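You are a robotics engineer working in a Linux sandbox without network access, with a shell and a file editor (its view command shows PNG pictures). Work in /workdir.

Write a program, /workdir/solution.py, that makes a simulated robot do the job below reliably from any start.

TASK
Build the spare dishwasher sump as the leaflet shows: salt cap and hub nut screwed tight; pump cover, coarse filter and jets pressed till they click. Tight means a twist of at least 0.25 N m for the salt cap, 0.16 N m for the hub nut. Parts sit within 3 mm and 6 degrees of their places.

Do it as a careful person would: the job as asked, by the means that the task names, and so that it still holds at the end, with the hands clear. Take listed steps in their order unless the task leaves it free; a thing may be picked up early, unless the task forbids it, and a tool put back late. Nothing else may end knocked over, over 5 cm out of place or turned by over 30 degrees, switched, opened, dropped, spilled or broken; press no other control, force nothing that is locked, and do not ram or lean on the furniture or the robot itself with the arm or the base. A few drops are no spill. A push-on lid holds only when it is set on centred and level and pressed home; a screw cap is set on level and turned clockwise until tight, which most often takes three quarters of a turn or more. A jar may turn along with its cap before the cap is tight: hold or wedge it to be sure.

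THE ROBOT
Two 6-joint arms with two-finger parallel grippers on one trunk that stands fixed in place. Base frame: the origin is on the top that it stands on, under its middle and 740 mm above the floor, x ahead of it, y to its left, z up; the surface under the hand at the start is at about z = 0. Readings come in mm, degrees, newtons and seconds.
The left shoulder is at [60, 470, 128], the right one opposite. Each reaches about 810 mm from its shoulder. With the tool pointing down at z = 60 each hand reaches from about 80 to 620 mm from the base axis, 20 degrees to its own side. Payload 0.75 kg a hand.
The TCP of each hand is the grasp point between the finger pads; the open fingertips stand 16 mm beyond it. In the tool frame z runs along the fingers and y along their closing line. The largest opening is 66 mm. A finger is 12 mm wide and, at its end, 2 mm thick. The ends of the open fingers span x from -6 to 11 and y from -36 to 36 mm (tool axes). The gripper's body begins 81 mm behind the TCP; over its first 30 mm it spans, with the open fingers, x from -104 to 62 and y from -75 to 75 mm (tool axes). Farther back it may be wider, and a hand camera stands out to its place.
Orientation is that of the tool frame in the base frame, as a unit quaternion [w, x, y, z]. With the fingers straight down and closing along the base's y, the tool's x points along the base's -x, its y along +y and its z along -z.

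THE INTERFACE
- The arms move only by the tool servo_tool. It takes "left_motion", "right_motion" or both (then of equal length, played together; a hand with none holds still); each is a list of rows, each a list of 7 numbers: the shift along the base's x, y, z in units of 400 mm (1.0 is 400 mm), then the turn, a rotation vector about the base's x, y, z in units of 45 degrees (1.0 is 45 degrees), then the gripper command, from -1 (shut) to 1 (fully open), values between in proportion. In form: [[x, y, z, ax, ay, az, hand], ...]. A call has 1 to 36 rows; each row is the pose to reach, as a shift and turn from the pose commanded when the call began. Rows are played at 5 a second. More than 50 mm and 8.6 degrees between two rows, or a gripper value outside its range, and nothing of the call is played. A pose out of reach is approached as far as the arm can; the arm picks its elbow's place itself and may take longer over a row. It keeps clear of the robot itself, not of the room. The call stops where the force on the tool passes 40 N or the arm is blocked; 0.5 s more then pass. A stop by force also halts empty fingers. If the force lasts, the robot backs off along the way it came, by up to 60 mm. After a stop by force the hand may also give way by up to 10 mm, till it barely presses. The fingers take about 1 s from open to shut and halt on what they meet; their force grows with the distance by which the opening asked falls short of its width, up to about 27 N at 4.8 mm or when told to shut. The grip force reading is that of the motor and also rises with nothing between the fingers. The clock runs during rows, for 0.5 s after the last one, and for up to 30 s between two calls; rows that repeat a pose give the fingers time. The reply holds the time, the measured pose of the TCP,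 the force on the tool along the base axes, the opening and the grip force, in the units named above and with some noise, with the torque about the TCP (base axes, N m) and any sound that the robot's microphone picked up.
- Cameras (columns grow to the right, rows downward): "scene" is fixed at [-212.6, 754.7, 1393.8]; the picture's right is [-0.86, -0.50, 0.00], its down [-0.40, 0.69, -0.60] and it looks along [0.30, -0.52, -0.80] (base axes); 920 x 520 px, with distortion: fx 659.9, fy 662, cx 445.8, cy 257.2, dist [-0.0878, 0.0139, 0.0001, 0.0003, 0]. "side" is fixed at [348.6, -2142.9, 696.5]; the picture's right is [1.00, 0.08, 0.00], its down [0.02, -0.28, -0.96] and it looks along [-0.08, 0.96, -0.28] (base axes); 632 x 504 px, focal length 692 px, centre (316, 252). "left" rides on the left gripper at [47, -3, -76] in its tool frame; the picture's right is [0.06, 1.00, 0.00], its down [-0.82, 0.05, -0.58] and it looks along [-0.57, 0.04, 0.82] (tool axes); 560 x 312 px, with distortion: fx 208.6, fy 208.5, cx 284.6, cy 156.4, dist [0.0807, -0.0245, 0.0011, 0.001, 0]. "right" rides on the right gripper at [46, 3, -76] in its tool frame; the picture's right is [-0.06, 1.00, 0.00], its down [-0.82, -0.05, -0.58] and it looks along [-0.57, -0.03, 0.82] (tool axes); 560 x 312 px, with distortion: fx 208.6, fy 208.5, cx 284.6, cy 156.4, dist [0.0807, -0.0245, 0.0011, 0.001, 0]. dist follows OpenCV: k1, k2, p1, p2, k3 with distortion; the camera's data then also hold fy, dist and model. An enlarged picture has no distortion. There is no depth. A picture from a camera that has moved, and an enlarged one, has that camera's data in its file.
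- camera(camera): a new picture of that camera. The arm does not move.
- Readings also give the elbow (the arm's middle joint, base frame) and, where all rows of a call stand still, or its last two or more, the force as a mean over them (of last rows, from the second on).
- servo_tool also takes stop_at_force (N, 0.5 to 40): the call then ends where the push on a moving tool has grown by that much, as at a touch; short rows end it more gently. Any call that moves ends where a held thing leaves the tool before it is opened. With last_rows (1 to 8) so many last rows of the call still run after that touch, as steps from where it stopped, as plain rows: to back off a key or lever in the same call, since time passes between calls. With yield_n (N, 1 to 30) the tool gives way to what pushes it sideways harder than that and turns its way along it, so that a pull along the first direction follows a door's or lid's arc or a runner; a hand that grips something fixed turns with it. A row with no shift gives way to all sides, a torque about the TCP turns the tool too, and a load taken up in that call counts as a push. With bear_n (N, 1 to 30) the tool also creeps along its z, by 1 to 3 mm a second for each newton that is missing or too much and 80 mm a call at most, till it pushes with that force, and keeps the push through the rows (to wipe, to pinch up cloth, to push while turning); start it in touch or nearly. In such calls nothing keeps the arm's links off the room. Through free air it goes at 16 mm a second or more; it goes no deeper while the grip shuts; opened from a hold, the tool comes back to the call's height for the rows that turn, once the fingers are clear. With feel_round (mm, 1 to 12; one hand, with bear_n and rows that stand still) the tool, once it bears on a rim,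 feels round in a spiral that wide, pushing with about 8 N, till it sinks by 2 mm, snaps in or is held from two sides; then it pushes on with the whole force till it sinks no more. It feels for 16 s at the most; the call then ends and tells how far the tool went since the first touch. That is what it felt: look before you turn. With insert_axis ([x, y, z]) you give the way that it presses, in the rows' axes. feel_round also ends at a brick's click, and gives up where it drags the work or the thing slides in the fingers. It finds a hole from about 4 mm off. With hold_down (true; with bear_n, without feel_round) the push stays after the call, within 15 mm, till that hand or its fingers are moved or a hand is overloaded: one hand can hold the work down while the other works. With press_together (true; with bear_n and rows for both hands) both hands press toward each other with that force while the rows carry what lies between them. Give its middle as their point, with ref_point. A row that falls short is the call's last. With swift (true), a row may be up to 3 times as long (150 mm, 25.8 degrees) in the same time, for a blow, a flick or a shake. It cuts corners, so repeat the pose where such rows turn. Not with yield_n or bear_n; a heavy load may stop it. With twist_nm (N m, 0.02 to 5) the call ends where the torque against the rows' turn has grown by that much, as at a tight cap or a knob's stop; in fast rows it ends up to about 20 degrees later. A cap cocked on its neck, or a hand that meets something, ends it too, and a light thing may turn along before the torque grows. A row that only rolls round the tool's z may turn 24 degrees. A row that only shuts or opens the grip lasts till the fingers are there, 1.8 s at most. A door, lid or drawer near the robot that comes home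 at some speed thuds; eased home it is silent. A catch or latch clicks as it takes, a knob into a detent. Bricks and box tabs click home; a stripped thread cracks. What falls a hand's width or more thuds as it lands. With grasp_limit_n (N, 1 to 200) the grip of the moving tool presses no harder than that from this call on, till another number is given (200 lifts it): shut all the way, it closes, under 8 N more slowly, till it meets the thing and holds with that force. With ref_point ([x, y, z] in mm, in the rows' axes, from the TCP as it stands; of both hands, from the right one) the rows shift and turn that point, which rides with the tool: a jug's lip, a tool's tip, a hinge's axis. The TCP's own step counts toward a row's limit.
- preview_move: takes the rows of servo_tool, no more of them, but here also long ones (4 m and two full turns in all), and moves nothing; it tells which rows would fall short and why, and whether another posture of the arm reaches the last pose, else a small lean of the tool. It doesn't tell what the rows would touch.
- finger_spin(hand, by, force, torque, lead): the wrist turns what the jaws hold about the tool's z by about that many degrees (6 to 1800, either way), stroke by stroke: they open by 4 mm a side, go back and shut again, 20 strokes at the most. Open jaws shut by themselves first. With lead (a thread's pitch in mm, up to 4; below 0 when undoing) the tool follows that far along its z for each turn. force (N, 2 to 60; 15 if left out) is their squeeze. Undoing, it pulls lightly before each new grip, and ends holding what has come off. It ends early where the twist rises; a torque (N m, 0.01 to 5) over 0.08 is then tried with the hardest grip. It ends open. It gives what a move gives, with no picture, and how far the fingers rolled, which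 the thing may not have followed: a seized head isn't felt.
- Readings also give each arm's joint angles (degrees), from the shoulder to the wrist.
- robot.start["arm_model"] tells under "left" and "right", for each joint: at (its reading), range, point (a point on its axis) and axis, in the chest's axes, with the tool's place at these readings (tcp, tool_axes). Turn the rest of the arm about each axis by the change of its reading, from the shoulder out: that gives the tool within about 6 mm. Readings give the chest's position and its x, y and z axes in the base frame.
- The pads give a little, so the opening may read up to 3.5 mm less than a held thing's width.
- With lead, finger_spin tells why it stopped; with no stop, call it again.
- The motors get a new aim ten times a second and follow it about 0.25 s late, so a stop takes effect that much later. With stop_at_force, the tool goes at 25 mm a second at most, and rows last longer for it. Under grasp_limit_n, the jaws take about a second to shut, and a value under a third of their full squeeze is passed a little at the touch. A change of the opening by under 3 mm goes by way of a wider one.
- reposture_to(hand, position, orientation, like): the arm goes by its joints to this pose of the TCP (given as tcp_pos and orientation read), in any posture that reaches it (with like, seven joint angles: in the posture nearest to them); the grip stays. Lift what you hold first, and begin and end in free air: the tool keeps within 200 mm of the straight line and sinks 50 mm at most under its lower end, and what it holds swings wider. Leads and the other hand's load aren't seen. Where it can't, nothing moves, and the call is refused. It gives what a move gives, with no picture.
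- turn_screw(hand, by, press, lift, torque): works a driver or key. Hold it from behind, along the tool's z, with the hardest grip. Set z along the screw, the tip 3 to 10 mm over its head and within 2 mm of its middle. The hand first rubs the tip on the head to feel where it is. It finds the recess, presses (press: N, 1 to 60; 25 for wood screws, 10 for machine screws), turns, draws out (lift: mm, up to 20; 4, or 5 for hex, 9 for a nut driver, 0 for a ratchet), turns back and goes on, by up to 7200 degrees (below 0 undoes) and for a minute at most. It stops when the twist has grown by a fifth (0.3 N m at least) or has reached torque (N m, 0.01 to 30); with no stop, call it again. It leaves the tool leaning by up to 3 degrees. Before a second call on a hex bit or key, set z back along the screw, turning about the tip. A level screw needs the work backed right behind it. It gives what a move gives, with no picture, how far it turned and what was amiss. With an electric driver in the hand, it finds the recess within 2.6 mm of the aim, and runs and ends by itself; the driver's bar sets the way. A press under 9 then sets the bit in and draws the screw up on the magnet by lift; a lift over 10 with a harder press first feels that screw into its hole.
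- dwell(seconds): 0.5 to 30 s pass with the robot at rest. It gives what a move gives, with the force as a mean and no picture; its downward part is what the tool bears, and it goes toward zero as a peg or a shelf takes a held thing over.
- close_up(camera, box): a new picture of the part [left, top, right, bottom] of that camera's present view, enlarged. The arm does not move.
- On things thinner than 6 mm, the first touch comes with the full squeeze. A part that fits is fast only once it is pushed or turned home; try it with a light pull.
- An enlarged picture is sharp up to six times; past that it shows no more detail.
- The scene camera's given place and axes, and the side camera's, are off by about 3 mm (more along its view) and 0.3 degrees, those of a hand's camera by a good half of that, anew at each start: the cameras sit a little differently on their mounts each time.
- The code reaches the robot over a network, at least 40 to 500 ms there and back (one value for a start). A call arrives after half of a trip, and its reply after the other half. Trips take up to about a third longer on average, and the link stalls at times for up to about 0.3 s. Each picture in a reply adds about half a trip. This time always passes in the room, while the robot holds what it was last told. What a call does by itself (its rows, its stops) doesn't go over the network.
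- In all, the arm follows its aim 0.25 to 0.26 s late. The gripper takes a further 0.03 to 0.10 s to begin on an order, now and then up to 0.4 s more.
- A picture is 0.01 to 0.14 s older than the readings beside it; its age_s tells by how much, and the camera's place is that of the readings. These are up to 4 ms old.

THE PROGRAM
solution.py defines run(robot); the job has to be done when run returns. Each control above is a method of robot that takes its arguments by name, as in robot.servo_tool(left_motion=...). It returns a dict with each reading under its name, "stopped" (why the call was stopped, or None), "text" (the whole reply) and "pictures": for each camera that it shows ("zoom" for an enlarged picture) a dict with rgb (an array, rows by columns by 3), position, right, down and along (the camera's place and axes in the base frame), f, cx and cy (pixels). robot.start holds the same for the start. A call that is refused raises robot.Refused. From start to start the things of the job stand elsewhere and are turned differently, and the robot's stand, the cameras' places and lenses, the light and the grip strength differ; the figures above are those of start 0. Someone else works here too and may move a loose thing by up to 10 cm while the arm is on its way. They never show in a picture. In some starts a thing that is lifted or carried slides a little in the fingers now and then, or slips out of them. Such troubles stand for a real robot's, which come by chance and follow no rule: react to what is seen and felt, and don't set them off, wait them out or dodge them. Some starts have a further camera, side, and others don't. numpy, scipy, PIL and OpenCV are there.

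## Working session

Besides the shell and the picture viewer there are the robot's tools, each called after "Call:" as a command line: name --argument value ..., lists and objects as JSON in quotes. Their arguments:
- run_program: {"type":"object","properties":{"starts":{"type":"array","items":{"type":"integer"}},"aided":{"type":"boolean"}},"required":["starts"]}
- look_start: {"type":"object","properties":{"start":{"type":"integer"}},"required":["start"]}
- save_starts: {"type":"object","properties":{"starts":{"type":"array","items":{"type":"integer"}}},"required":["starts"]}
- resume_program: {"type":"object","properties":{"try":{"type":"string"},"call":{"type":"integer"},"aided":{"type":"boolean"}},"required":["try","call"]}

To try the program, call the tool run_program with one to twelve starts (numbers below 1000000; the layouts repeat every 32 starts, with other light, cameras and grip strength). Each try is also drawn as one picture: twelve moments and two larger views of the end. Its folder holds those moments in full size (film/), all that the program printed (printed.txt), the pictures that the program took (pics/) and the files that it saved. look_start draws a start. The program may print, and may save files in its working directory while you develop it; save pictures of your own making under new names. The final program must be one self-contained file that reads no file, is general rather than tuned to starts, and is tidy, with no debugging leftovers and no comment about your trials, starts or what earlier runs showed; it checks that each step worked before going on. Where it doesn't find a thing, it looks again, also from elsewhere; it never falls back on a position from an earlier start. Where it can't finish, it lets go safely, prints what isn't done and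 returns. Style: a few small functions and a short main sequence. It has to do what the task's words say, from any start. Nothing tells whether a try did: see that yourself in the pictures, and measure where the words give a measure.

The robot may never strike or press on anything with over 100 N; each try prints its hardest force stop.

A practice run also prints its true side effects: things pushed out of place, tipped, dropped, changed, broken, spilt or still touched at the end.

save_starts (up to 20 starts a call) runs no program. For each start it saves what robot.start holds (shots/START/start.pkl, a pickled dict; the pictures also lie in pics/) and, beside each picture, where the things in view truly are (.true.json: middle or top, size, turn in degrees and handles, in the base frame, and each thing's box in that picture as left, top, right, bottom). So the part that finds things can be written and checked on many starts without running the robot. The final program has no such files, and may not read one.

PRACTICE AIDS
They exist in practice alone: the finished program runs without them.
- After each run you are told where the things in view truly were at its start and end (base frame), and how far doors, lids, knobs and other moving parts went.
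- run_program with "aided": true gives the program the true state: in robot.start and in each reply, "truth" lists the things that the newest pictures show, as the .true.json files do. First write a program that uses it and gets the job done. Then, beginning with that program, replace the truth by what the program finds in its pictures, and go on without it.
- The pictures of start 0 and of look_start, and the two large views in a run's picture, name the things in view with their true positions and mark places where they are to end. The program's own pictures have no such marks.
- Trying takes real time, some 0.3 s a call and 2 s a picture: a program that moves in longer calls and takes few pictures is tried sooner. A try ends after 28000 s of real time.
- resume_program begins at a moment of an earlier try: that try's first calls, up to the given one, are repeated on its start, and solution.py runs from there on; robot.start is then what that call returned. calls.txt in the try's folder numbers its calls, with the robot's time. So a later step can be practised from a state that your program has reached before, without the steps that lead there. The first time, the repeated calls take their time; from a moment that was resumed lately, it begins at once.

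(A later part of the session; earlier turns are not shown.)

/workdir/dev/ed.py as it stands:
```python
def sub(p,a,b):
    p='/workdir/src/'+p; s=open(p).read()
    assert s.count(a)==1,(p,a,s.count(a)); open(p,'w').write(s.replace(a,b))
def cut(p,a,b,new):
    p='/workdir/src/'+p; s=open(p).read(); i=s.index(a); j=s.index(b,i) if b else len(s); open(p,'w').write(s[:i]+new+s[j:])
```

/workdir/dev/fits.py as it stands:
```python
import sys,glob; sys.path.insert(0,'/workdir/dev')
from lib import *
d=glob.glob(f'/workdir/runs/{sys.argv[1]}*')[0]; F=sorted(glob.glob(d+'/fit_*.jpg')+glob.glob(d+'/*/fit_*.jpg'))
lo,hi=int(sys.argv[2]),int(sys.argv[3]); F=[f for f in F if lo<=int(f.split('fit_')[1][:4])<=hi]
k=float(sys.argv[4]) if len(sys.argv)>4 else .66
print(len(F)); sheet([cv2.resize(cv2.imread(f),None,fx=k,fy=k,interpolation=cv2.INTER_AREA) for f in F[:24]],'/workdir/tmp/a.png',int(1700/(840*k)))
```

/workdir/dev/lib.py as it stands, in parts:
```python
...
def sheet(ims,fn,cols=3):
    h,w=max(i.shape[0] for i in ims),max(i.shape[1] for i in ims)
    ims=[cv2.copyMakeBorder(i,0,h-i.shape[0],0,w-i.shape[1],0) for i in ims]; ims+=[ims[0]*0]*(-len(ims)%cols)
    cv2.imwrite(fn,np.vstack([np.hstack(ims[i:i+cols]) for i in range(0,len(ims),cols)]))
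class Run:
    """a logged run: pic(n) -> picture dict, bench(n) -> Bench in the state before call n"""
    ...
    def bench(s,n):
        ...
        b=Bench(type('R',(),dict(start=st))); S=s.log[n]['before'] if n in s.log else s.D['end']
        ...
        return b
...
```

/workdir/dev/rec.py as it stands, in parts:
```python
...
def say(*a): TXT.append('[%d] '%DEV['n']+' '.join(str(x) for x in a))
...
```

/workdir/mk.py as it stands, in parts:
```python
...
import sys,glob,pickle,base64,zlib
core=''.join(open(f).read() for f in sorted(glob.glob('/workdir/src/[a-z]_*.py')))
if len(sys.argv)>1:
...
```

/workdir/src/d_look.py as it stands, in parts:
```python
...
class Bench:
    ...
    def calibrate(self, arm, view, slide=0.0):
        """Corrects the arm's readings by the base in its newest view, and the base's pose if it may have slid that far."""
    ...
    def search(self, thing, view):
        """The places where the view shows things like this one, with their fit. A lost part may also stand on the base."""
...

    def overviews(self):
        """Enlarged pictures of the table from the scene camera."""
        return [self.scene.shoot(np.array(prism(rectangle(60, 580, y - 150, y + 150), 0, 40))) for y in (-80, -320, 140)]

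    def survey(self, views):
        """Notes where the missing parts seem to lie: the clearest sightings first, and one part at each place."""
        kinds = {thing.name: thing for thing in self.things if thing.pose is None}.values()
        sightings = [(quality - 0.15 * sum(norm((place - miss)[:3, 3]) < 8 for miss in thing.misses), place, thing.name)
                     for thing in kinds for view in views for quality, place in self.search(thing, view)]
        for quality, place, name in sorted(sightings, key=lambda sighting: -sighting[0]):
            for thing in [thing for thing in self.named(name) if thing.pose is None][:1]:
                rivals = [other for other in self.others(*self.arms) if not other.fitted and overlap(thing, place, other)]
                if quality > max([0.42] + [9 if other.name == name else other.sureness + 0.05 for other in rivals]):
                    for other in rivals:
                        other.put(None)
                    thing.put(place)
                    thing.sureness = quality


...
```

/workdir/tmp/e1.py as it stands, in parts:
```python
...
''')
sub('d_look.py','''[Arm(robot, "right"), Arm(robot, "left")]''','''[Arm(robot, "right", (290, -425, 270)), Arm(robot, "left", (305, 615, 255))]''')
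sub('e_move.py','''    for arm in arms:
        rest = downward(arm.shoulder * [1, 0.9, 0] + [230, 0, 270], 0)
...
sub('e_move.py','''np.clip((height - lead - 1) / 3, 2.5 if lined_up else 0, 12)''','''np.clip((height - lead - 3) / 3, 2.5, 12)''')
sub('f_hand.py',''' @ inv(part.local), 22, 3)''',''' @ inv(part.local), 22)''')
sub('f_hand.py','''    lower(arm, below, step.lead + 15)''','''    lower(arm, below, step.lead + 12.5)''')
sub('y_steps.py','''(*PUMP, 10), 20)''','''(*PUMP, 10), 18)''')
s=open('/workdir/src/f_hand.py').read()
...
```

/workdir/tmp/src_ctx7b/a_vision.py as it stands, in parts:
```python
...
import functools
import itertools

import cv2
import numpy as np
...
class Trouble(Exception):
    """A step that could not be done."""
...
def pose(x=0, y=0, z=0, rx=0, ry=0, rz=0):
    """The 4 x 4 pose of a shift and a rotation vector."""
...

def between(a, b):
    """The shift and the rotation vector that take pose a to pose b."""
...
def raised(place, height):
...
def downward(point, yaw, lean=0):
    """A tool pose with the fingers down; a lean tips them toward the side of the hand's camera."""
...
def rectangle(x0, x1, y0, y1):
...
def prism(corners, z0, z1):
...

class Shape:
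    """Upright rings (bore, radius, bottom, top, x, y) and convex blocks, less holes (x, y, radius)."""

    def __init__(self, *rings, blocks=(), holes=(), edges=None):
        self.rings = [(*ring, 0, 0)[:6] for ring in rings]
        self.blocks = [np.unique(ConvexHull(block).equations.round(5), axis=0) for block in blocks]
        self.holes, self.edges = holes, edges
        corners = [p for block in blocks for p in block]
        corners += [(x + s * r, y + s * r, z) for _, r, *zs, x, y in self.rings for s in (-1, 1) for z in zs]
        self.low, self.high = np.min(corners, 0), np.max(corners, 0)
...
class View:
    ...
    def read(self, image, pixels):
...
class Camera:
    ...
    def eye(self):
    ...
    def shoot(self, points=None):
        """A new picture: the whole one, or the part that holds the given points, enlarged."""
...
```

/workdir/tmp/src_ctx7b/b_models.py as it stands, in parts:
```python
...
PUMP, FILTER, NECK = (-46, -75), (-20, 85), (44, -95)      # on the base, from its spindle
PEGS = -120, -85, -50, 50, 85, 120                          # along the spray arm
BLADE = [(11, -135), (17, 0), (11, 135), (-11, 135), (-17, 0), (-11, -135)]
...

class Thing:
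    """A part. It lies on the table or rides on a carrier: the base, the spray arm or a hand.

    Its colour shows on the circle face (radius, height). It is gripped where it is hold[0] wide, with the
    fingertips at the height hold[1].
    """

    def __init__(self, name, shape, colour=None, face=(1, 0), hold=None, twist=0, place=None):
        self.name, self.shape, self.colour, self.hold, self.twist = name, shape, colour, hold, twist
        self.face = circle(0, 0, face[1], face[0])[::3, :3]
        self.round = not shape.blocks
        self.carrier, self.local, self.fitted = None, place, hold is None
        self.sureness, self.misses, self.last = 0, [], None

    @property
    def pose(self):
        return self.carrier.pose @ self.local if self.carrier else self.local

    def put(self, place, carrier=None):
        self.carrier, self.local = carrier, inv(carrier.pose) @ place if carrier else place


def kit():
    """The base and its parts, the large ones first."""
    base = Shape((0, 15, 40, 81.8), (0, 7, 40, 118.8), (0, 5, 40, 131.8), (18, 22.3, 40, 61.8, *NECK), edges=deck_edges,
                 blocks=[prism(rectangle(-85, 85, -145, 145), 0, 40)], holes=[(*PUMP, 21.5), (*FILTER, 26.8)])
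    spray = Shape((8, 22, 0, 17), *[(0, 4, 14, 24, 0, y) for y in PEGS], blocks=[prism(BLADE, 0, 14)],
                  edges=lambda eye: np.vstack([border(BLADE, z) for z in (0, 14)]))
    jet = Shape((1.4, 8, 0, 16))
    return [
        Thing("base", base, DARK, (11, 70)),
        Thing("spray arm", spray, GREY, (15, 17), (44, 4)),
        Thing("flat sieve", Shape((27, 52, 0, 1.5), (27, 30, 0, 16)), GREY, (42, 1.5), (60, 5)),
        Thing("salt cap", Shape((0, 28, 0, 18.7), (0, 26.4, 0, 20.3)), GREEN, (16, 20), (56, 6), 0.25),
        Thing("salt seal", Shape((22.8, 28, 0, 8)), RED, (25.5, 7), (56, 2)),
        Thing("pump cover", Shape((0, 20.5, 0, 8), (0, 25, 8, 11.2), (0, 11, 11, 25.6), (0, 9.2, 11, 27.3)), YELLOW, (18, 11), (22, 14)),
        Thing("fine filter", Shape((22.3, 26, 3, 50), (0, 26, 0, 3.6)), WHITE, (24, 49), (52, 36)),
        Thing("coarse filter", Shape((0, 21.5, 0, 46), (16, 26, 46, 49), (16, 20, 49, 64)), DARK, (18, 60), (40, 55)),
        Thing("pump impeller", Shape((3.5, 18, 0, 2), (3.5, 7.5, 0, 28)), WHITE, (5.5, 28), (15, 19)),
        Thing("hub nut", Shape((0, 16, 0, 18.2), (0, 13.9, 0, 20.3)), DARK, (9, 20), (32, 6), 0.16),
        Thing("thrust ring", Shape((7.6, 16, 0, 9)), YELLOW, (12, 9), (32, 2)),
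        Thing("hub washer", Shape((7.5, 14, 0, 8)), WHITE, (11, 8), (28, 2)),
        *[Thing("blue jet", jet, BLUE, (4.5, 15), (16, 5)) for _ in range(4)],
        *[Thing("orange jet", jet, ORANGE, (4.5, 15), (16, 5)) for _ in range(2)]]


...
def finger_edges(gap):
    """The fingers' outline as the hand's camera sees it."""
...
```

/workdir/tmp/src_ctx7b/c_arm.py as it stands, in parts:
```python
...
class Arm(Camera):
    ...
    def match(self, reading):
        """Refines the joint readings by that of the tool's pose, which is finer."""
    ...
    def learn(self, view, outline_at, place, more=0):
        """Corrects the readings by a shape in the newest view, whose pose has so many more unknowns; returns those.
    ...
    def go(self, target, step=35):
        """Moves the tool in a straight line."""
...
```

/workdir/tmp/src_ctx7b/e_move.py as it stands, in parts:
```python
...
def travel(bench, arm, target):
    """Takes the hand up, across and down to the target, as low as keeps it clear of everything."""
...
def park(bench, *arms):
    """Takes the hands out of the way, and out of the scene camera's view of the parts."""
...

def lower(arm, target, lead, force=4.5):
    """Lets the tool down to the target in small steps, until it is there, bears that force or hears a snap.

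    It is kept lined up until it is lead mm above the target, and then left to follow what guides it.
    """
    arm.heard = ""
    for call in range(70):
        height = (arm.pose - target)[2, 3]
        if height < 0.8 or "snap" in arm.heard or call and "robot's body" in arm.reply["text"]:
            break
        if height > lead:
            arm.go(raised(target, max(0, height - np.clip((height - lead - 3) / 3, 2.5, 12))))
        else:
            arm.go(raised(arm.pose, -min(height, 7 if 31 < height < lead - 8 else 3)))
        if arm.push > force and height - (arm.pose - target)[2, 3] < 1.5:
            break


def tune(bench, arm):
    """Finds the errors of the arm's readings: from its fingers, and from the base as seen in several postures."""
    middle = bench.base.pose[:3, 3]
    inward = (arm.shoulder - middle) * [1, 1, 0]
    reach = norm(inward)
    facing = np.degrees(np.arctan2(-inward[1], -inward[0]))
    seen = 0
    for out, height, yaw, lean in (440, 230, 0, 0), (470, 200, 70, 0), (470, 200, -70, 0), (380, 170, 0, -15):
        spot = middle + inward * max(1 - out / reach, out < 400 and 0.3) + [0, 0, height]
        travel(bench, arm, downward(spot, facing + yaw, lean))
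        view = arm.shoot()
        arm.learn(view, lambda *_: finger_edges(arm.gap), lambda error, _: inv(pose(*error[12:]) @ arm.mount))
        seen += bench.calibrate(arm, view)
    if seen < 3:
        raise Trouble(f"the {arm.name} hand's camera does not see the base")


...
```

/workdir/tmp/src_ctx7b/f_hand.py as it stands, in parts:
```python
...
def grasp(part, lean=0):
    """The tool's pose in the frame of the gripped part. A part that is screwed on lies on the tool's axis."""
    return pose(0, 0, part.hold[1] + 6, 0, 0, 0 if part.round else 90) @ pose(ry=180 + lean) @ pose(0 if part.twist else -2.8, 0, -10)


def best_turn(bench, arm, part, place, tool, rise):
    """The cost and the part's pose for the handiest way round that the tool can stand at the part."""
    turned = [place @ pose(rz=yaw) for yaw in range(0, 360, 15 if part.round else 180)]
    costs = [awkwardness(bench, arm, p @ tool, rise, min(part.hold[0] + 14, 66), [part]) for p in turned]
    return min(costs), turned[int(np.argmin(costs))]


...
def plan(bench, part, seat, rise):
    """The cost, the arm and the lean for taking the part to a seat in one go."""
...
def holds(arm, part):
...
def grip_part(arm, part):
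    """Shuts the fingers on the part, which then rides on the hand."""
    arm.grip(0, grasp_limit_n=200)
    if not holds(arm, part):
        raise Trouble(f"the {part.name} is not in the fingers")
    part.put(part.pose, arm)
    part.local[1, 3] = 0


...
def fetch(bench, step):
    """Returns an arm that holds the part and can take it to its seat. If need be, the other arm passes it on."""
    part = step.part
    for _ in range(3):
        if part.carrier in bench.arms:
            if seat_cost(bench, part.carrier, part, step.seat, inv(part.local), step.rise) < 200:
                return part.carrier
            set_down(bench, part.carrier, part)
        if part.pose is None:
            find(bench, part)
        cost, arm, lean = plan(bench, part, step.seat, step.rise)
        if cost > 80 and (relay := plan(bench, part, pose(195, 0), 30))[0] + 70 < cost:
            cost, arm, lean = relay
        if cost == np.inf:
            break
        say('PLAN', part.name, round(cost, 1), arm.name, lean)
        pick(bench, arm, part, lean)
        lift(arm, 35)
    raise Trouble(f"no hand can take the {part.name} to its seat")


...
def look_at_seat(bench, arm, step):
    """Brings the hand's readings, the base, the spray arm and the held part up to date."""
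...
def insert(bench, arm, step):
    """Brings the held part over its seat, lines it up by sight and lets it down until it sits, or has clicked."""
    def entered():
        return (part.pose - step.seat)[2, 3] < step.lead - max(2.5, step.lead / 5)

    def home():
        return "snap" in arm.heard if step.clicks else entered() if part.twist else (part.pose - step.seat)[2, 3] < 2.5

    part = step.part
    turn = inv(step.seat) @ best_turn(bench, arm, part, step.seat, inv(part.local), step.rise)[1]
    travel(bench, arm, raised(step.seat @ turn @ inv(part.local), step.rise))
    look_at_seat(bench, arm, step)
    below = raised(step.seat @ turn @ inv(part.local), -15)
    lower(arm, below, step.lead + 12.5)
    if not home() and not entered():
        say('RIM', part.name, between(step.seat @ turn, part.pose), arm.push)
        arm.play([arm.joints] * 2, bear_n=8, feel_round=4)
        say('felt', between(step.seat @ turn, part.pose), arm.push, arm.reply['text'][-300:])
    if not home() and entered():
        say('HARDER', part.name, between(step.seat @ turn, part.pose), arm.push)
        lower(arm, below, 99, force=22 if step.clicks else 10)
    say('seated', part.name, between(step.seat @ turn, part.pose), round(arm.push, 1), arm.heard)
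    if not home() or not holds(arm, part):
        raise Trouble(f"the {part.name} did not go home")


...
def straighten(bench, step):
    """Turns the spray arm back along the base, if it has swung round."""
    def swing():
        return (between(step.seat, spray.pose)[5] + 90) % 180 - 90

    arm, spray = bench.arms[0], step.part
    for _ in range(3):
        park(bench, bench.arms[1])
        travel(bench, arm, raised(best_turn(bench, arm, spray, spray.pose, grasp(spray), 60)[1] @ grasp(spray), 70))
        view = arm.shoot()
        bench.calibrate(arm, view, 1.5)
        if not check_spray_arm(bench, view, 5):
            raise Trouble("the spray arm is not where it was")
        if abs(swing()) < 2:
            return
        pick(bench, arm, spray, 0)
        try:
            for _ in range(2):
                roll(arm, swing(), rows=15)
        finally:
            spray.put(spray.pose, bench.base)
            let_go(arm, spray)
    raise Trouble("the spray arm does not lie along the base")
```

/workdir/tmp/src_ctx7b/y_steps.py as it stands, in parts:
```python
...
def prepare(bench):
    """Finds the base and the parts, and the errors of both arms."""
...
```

View /workdir/tmp/a.png

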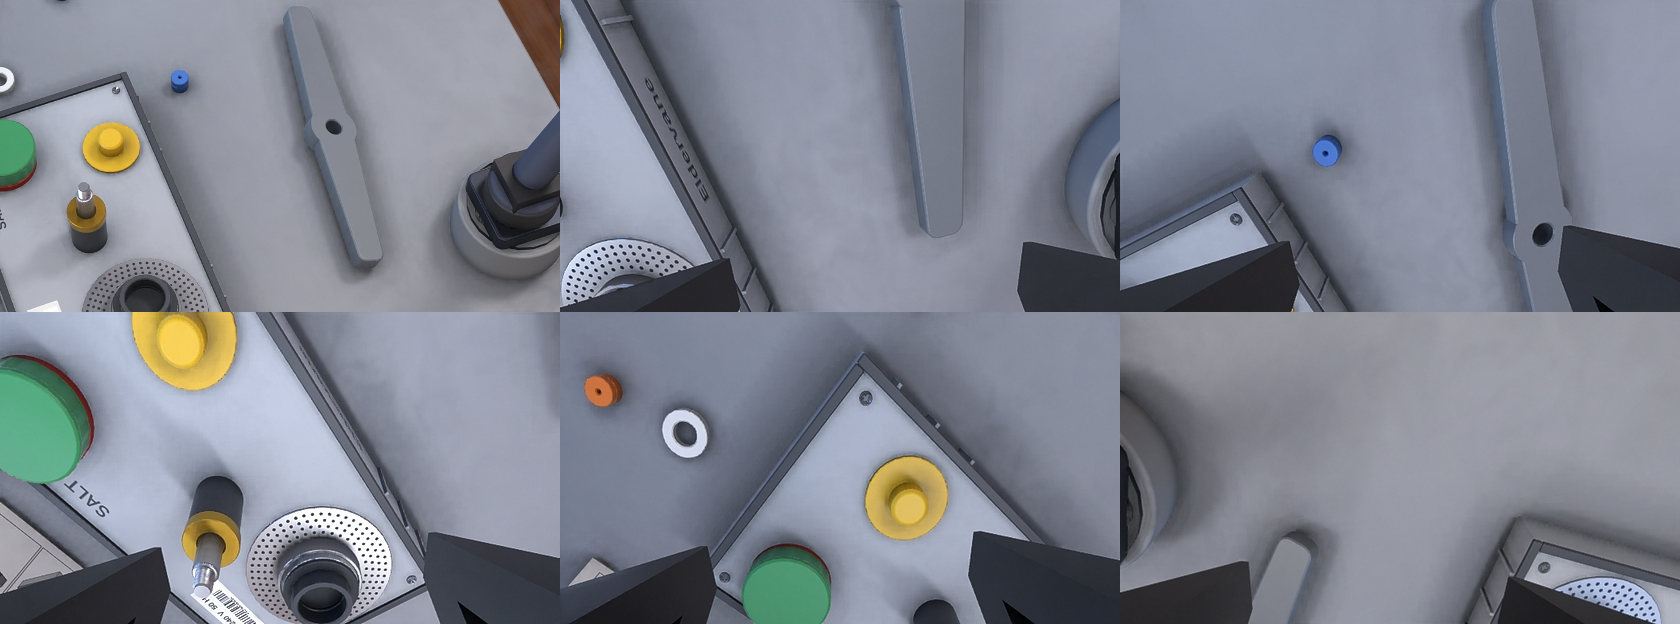

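```bash
cd /workdir && rm -f tmp/a.png; sed -i '2i import os; os.system("rm -f /workdir/tmp/a.png")' dev/fits.py; cat > dev/jets.py <<'E'
import re,glob,sys,numpy as np
np.set_printoptions(suppress=True,linewidth=200,precision=1)
S={}
for f in sorted(sum((glob.glob(f'/workdir/runs/{p}_*/say.txt') for p in sys.argv[1:]),[])):
    k=0; L=open(f).read().splitlines()
    for i,l in enumerate(L):
        if ' jet ' in l and (' HARDER' in l or ' RIM' in l) and 'start104' not in f: print(f[14:27],k,l[:90],'->',L[i+1][:100])
        m=re.match(r'\[\d+\] seated \w+ jet \[(.*?)\] (\S+) ?(.*)',l)
        if m and 'snap' in m[3]: S.setdefault(k,[]).append([*map(float,m[1].split()),float(m[2])])
        if re.match(r'\[\d+\] check \w+ jet',l): k+=1
for k,v in S.items(): v=np.array(v); print(k,len(v),'lat',np.percentile(np.hypot(v[:,0],v[:,1]),[50,90,100]),'z',np.percentile(v[:,2],[0,10,50,90,100]),'F',np.percentile(v[:,6],[50,90,100]))
E
python3 dev/jets.py 019 020 023; python3 dev/fits.py 023_start139 957 959
```

```text
019_start77/s 5 [916] HARDER orange jet [ 2.47  0.28 -8.31  1.56 -1.18 -0.3 ] 4.7 -> [919] seated orange jet [  4.6    0.93 -10.01   2.12  -1.43  -0.47] 8.6 snap
019_start83/s 5 [886] HARDER orange jet [ 0.98  0.79 -0.76  0.67 -0.32 -0.25] 4.544999999999999 -> [895] seated orange jet [  3.67   2.28 -10.28   2.15  -1.37  -0.29] 12.4 snap
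020_start94/s 4 [870] HARDER blue jet [ 2.4   0.04 -5.88  1.27 -0.63 -0.29] 4.859999999999999 -> [871] seated blue jet [ 2.84  0.06 -6.37  1.34 -0.71 -0.3 ] 6.4 snap
023_start137/ 5 [970] HARDER orange jet [ 3.73  0.91 -1.95  0.84 -0.22 -0.58] 5.780000000000001 -> [971] seated orange jet [ 3.69 -1.32 -6.77  0.41 -0.15 -0.58] 0.8 snap
023_start139/ 5 [970] HARDER orange jet [ 1.67  1.62 -1.69  1.85 -0.91 -0.17] 6.345000000000001 -> [988] seated orange jet [  4.32  12.09 -13.14   5.78  -3.52   0.14] 23.0 
0 32 lat [0.9 2.  3.5] z [-10.5  -9.5  -7.2  -5.6  -4.9] F [2.5 3.8 4.2]
1 32 lat [1.1 1.9 3. ] z [-6.3 -5.9 -5.3 -4.3 -3.7] F [2.5 4.9 5.2]
2 32 lat [0.8 1.3 1.8] z [-6.3 -4.4 -3.5 -2.6 -1.8] F [3.3 6.4 8.4]
3 32 lat [0.8 1.3 3.4] z [-5.  -3.9 -3.  -2.3 -1.4] F [2.1 6.3 9.2]
4 31 lat [0.8 1.8 2.8] z [-6.6 -5.9 -4.5 -3.  -2.3] F [1.2 3.5 6.4]
5 31 lat [1.  2.8 4.7] z [-10.3  -7.9  -5.7  -4.6  -4.2] F [ 1.   2.8 12.4]
5
```

View /workdir/tmp/a.png

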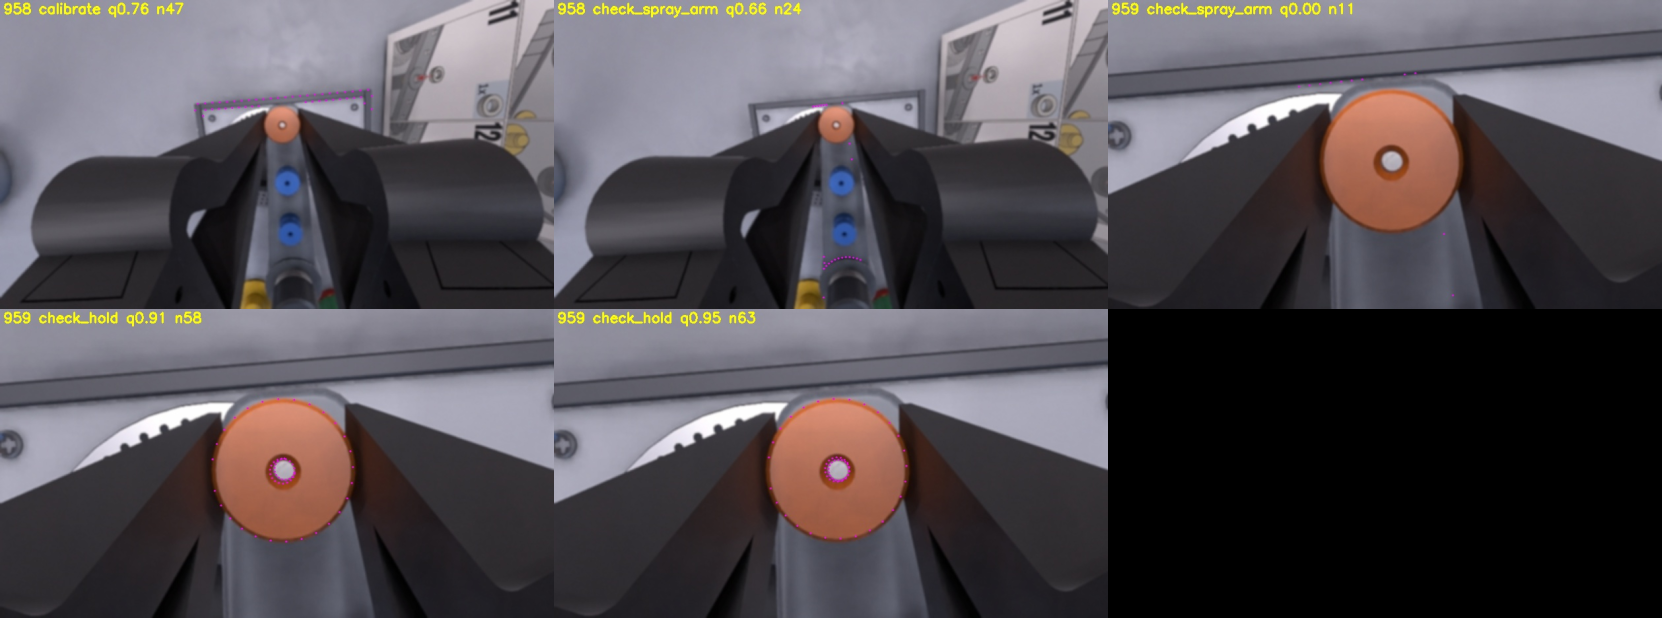

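```bash
cd /workdir && rm -f tmp/a.png; cat > tmp/t.py <<'E'
exec(open('/workdir/dev/lib.py').read())
I=[]
for r in '023_start137','023_start128','020_start104':
    R=Run(r); N=[l['n'] for l in R.D['log'] if 'look_at_seat' in l['stack'] and l['name']=='close_up']
    F=[f for f in R.D['fits'] if f['who']=='check_spray_arm' and f['n'] in N][:6]
    for f in F:
        print(r,f['n'],[ (g['count'],round(float(g['q']),2)) for g in R.D['fits'] if g['n']==f['n']-1],f['count'],round(f['q'],2))
        I.append(cv2.resize(cv2.imread(sorted(glob.glob(R.dir+'/fit_%04d_*'%f['n']))[0]),(420,234),interpolation=cv2.INTER_AREA))
    I+= [I[-1]*0]*(-len(I)%6)
I=[I[i] for k in range(6) for i in (k,6+k,12+k)]
sheet(I,'tmp/a.png',3)
E
python3 tmp/t.py
```

```text
023_start137 764 [(50, 0.78), (66, 0.76)] 65 0.68
023_start137 805 [(58, 0.7), (51, 0.58)] 41 0.66
023_start137 845 [(49, 0.68), (43, 0.58)] 32 0.69
023_start137 886 [(59, 0.79), (79, 0.76)] 25 0.63
023_start137 921 [(74, 0.76), (75, 0.77)] 2 0
023_start137 957 [(50, 0.74), (23, 0.77)] 12 0.95
023_start128 703 [(50, 0.82), (66, 0.63)] 65 0.64
023_start128 744 [(71, 0.84), (72, 0.68)] 48 0.72
023_start128 784 [(54, 0.84), (53, 0.61)] 43 0.66
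023_start128 823 [(59, 0.85), (44, 0.24)] 25 0.58
023_start128 867 [(71, 0.83), (69, 0.75)] 2 0
023_start128 905 [(92, 0.81), (34, 0.69)] 29 0.53
020_start104 708 [(54, 0.78), (65, 0.74)] 63 0.59
020_start104 749 [(57, 0.76), (52, 0.58)] 41 0.63
020_start104 789 [(54, 0.78), (54, 0.58)] 43 0.64
020_start104 829 [(61, 0.8), (44, 0.37)] 23 0.39
020_start104 871 [(52, 0.78), (70, 0.66)] 9 0
020_start104 891 [(61, 0.04), (58, 0.74), (119, 0.21)] 52 0.15
```

View /workdir/tmp/a.png

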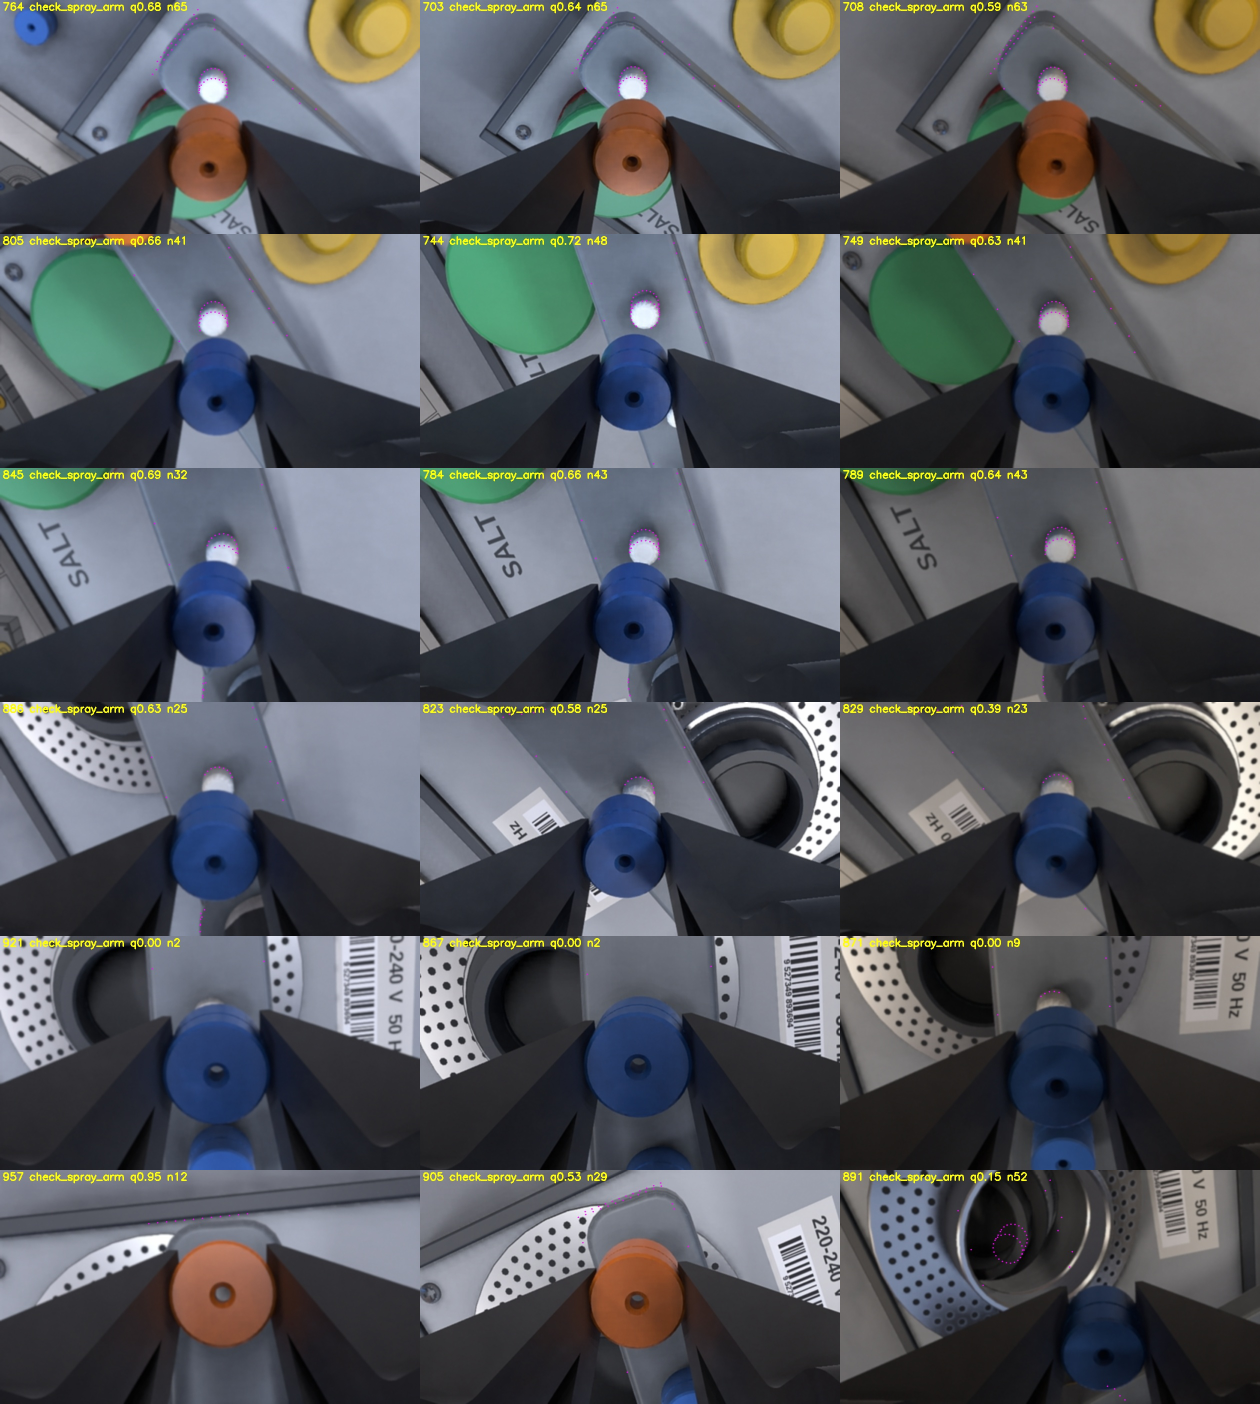

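```bash
cd /workdir && python3 - <<'E'
import re,glob,numpy as np
S={}
for f in glob.glob('/workdir/runs/02[03]_*/say.txt'):
    for l in open(f):
        m=re.match(r'\[\d+\] (look\d+) (.*?) \[(.*?)\] (\S+)',l)
        if m: S.setdefault((m[2],m[1]),[]).append(float(m[4]))
for k in sorted(S):
    if k[1]=='look43': print(k,len(S[k]),sorted(S[k])[:6],np.median(S[k]), '| close', sorted(S[k[0],'look36'])[:2], sorted(S[k[0],'look33'])[:2])
E
grep -h "HARDER\|seated" runs/0{19,20,23}_*/say.txt | grep -A1 "HARDER \(pump cover\|coarse\)" | grep seated | awk '{print $3,$(NF-1),$NF}' | sort | uniq -c | sort -k3 -n | tail -5;  grep -h "seated \(pump cover\|coarse\)" runs/0{19,20,23}_*/say.txt | awk '{print $3,$(NF-1),$NF}' | sort -k2 -n | tail -4
```

```text
('blue jet', 'look43') 88 [0.69, 0.76, 0.77, 0.77, 0.78, 0.78] 0.85 | close [0.76, 0.77] [0.72, 0.73]
('coarse filter', 'look43') 23 [0.52, 0.52, 0.52, 0.54, 0.57, 0.59] 0.63 | close [0.48, 0.49] [0.48, 0.48]
('fine filter', 'look43') 23 [0.67, 0.67, 0.68, 0.68, 0.69, 0.7] 0.71 | close [0.63, 0.63] [0.49, 0.54]
('flat sieve', 'look43') 24 [0.47, 0.48, 0.49, 0.51, 0.52, 0.52] 0.56 | close [0.04, 0.45] [0.47, 0.48]
('hub nut', 'look43') 43 [0.52, 0.54, 0.57, 0.58, 0.59, 0.59] 0.64 | close [0.01, 0.47] [0.47, 0.47]
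('hub washer', 'look43') 22 [-0.0, 0.82, 0.84, 0.88, 0.88, 0.89] 0.915 | close [0.8, 0.83] [0.79, 0.83]
('orange jet', 'look43') 42 [0.84, 0.86, 0.86, 0.86, 0.86, 0.87] 0.895 | close [0.83, 0.84] [0.72, 0.74]
('pump cover', 'look43') 25 [-0.0, 0.01, 0.67, 0.73, 0.74, 0.74] 0.76 | close [0.61, 0.63] [0.6, 0.62]
('pump impeller', 'look43') 26 [0.1, 0.41, 0.83, 0.84, 0.84, 0.84] 0.86 | close [0.0, 0.79] [0.65, 0.65]
('salt cap', 'look43') 23 [0.46, 0.48, 0.56, 0.56, 0.57, 0.57] 0.61 | close [0.42, 0.42] [0.49, 0.51]
('salt seal', 'look43') 23 [0.85, 0.87, 0.88, 0.88, 0.88, 0.89] 0.9 | close [0.83, 0.83] [0.83, 0.83]
('spray arm', 'look43') 45 [0.5, 0.51, 0.53, 0.53, 0.54, 0.57] 0.66 | close [0.52, 0.53] [0.53, 0.53]
('thrust ring', 'look43') 24 [0.69, 0.7, 0.74, 0.74, 0.77, 0.77] 0.82 | close [-0.0, 0.68] [0.69, 0.7]
      1 coarse 7.9 snap
pump 8.5 snap
pump 9.7 snap
pump 9.8 snap
pump 10.2 snap
```

```bash
cd /workdir && cat > tmp/e.py <<'E'
exec(open('/workdir/dev/ed.py').read())
# lower: stop when sliding off
cut('e_move.py','def lower(','def tune(','''def lower(arm, target, lead, force=4.5):
    """Lets the tool down to the target in small steps, until it is there, bears that force, skids or hears a snap.

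    It is kept lined up until it is lead mm above the target, and then left to follow what guides it.
    """
    arm.heard, lined_up = "", arm.pose
    for call in range(70):
        height = (arm.pose - target)[2, 3]
        if height < 0.8 or "snap" in arm.heard or call and "robot's body" in arm.reply["text"]:
            break
        if height > lead:
            arm.go(raised(target, max(0, height - np.clip((height - lead - 3) / 3, 2.5, 12))))
            lined_up = arm.pose
        else:
            arm.go(raised(arm.pose, -min(height, 7 if 31 < height < lead - 8 else 3)))
        if arm.push > force and height - (arm.pose - target)[2, 3] < 1.5 or norm((arm.pose - lined_up)[:2, 3]) > 4.5:
            break


''')
cut('e_move.py','def tune(',None,'''def tune(bench, arm, slide=0):
    """Finds the errors of the arm's readings: from its fingers, and from the base as seen in several postures."""
    seen = 0
    for out, height, yaw, lean in 2 * [(440, 230, 0, 0), (470, 200, 70, 0), (470, 200, -70, 0), (380, 170, 0, -15)]:
        middle = bench.base.pose[:3, 3]
        inward = (arm.shoulder - middle) * [1, 1, 0]
        spot = middle + inward * max(1 - out / norm(inward), out < 400 and 0.3) + [0, 0, height]
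        travel(bench, arm, downward(spot, np.degrees(np.arctan2(-inward[1], -inward[0])) + yaw, lean))
        view = arm.shoot()
        arm.learn(view, lambda *_: finger_edges(arm.gap), lambda error, _: inv(pose(*error[12:]) @ arm.mount))
        seen += bench.calibrate(arm, view, slide)
        if seen == 4:
            return
    raise Trouble(f"the {arm.name} hand's camera does not see the base")


def sweep(bench, near, span):
    """Takes pictures all over the table from the hands, beginning near a point; yields the arm and its view."""
    spots = np.array(list(itertools.product((150, 300, 450), range(-380, 300, 150), [0])))
    for spot in sorted(spots, key=lambda spot: norm(spot - near)):
        arm, idle = bench.arms[::1 if spot[1] < 0 else -1]
        out = (spot - arm.shoulder) * [1, 1, 0]
        reach = np.clip(norm(out), 230, 390)
        park(bench, idle)
        travel(bench, arm, downward(arm.shoulder * [1, 1, 0] + out * reach / norm(out) + [0, 0, 250],
                                    *np.degrees(np.arctan2([out[1], reach - norm(out)], [out[0], 330]))))
        yield arm, arm.shoot(around(spot, span))


def find_base(bench):
    """Finds the base from the scene camera or else from the hands. Returns the scene camera's views if they served."""
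    def found(views):
        sightings = [(quality, place) for view in views for quality, place in bench.search(base, view)
                     if quality > 0.42 and (base.pose is None or norm(between(base.pose, place)[3:]) < 90)]
        if sightings:
            base.put(max(sightings, key=lambda sighting: sighting[0])[1])
        return bool(sightings)

    base = bench.base
    park(bench, *bench.arms)
    if found(views := [bench.scene.shoot(around((320, y, 0), 260, 150)) for y in (-80, -320, 140)]):
        return views
    for arm, view in sweep(bench, MIDDLE, 250):
        if found([view]):
            tune(bench, arm, slide=10)
            park(bench, arm)
            return []
    raise Trouble("the base was not found")


def find(bench, part):
    """Looks for a part from the scene camera, then all over the table from the hands."""
    park(bench, *bench.arms)
    if part.last is not None:
        bench.survey([bench.scene.shoot(around(part.last, 120))])
    views = sweep(bench, MIDDLE if part.last is None else part.last, 100)
    while part.pose is None:
        _, view = next(views, (None, None))
        if view is None:
            raise Trouble(f"the {part.name} was not found")
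        bench.survey([view])
''')
cut('d_look.py','    def overviews(','    def survey(','')
sub('a_vision.py','''class Shape:
''','''def around(point, deep, wide=None):
    """The corners of a patch of the table round a point."""
    return np.array(prism(rectangle(-deep, deep, -(wide or deep), wide or deep), 0, 30)) + point


class Shape:
''')
sub('b_models.py','''PEGS = -120''','''MIDDLE = 300, -100, 0                                       # of the table
PEGS = -120''')
# holds
sub('b_models.py','''    Its colour shows on the circle face (radius, height). It is gripped where it is hold[0] wide, with the
    fingertips at the height hold[1].
    """

    def __init__(self, name, shape, colour=None, face=(1, 0), hold=None, twist=0, place=None):
        self.name, self.shape, self.colour, self.hold, self.twist = name, shape, colour, hold, twist
''','''    Its colour shows on the circle face (radius, height). Of its holds, the first is the usual one.
    """

    def __init__(self, name, shape, colour=None, face=(1, 0), *holds, twist=0, place=None):
        self.name, self.shape, self.colour, self.twist = name, shape, colour, twist
        self.holds = [Hold(*hold) for hold in holds]
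        self.hold = self.holds[0] if holds else None
''')
sub('b_models.py','self.fitted = None, place, hold is None','self.fitted = None, place, not holds')
sub('b_models.py','''class Thing:
''','''class Hold(typing.NamedTuple):
    """A place to grip a part: its width, the fingertips' height, how far along the part it lies, and the jaws' turn."""
    width: float
    height: float
    along: float = 0
    turn: float = 0


class Thing:
''')
sub('a_vision.py','import itertools\n','import itertools\nimport typing\n')
sub('b_models.py','(44, 4))','(44, 4, 0, 90), (8, 16, 50))')
sub('b_models.py','(56, 6), 0.25)','(56, 6), twist=0.25)')
sub('b_models.py','(32, 6), 0.16)','(32, 6), twist=0.16)')
sub('f_hand.py','''    return pose(0, 0, part.hold[1] + 6, 0, 0, 0 if part.round else 90) @ pose(ry=180 + lean) @ pose(0 if part.twist else -2.8, 0, -10)
''','''    _, height, along, turn = part.hold
    return pose(0, along, height + 6, rz=turn) @ pose(ry=180 + lean) @ pose(0 if part.twist else -2.8, 0, -10)
''')
for f in 'f_hand.py','y_steps.py':
    p='/workdir/src/'+f; s=open(p).read().replace('hold[0]','hold.width').replace('hold[1]','hold.height'); open(p,'w').write(s)
sub('f_hand.py','''    part.local[1, 3] = 0
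''','''    part.local[1, 3] -= (part.local @ pose(0, part.hold.along))[1, 3]
''')
sub('f_hand.py','''        cost, arm, lean = plan(bench, part, step.seat, step.rise)
        if cost > 80 and (relay := plan(bench, part, pose(195, 0), 30))[0] + 70 < cost:
            cost, arm, lean = relay
        if cost == np.inf:
''','''        for hold in part.holds:
            part.hold = hold
            cost, arm, lean = plan(bench, part, step.seat, step.rise)
            if cost > 80 and (relay := plan(bench, part, pose(195, 0), 30))[0] + 70 < cost:
                cost, arm, lean = relay
            if cost < 80:
                break
        if cost == np.inf:
''')
sub('f_hand.py','''    arm, spray = bench.arms[0], step.part
''','''    arm, spray = bench.arms[0], step.part
    spray.hold = spray.holds[0]
''')
sub('f_hand.py','''    travel(bench, arm, raised(step.seat @ turn @ inv(part.local), step.rise))
    look_at_seat(bench, arm, step)
''','''    over = raised(step.seat @ turn @ inv(part.local), step.rise)
    aside = -18 * over[:2, 0] if step.carrier is bench.spray else (0, 0)    # a jet would hide its peg
    travel(bench, arm, pose(*aside) @ over)
    look_at_seat(bench, arm, step)
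    if any(aside):
        arm.go(raised(step.seat @ turn @ inv(part.local), step.rise - 3))
''')
sub('f_hand.py','force=22 if step.clicks else 10','force=16 if step.clicks else 10')
E
python3 tmp/e.py; python3 mk.py tests/full.py; sed -i 's/part.hold\[0\]/part.hold.width/' dev/mock.py; (timeout 500 python3 dev/mock.py 8 > tmp/m8.txt 2>&1 &) ; timeout 500 python3 dev/mock.py 3 2>&1 | tail -5; sleep 25; grep -c . tmp/mock/8/say.txt; grep -h "TROUBLE\|GAVE\|Error" tmp/mock/{3,8}/say.txt
cat > tests/prep.py <<'E'
def test(b):
    prepare(b)
    for a in b.arms: say(a.name,a.error)
    for t in b.things[:18]: say('at',t.name,None if t.pose is None else between(np.eye(4),t.pose)[[0,1,5]],round(t.sureness,2))
E
python3 mk.py tests/prep.py
```

```text
[811] seated orange jet [-0.   -0.   -2.02 -0.   -0.    0.  ] 0.0 snap
[814] spray [ 0. -0. 91.  0.  0.  0.] 0.9
[815] check orange jet [0. 0. 0. 0. 0. 0.] 0.9 snap base [361. -80.   1.]
[820] spray [ 0. -0. 91.  0.  0.  0.] 0.9

168
[201] TROUBLE the right hand has no free way to [ 94.  90. 126.]
```

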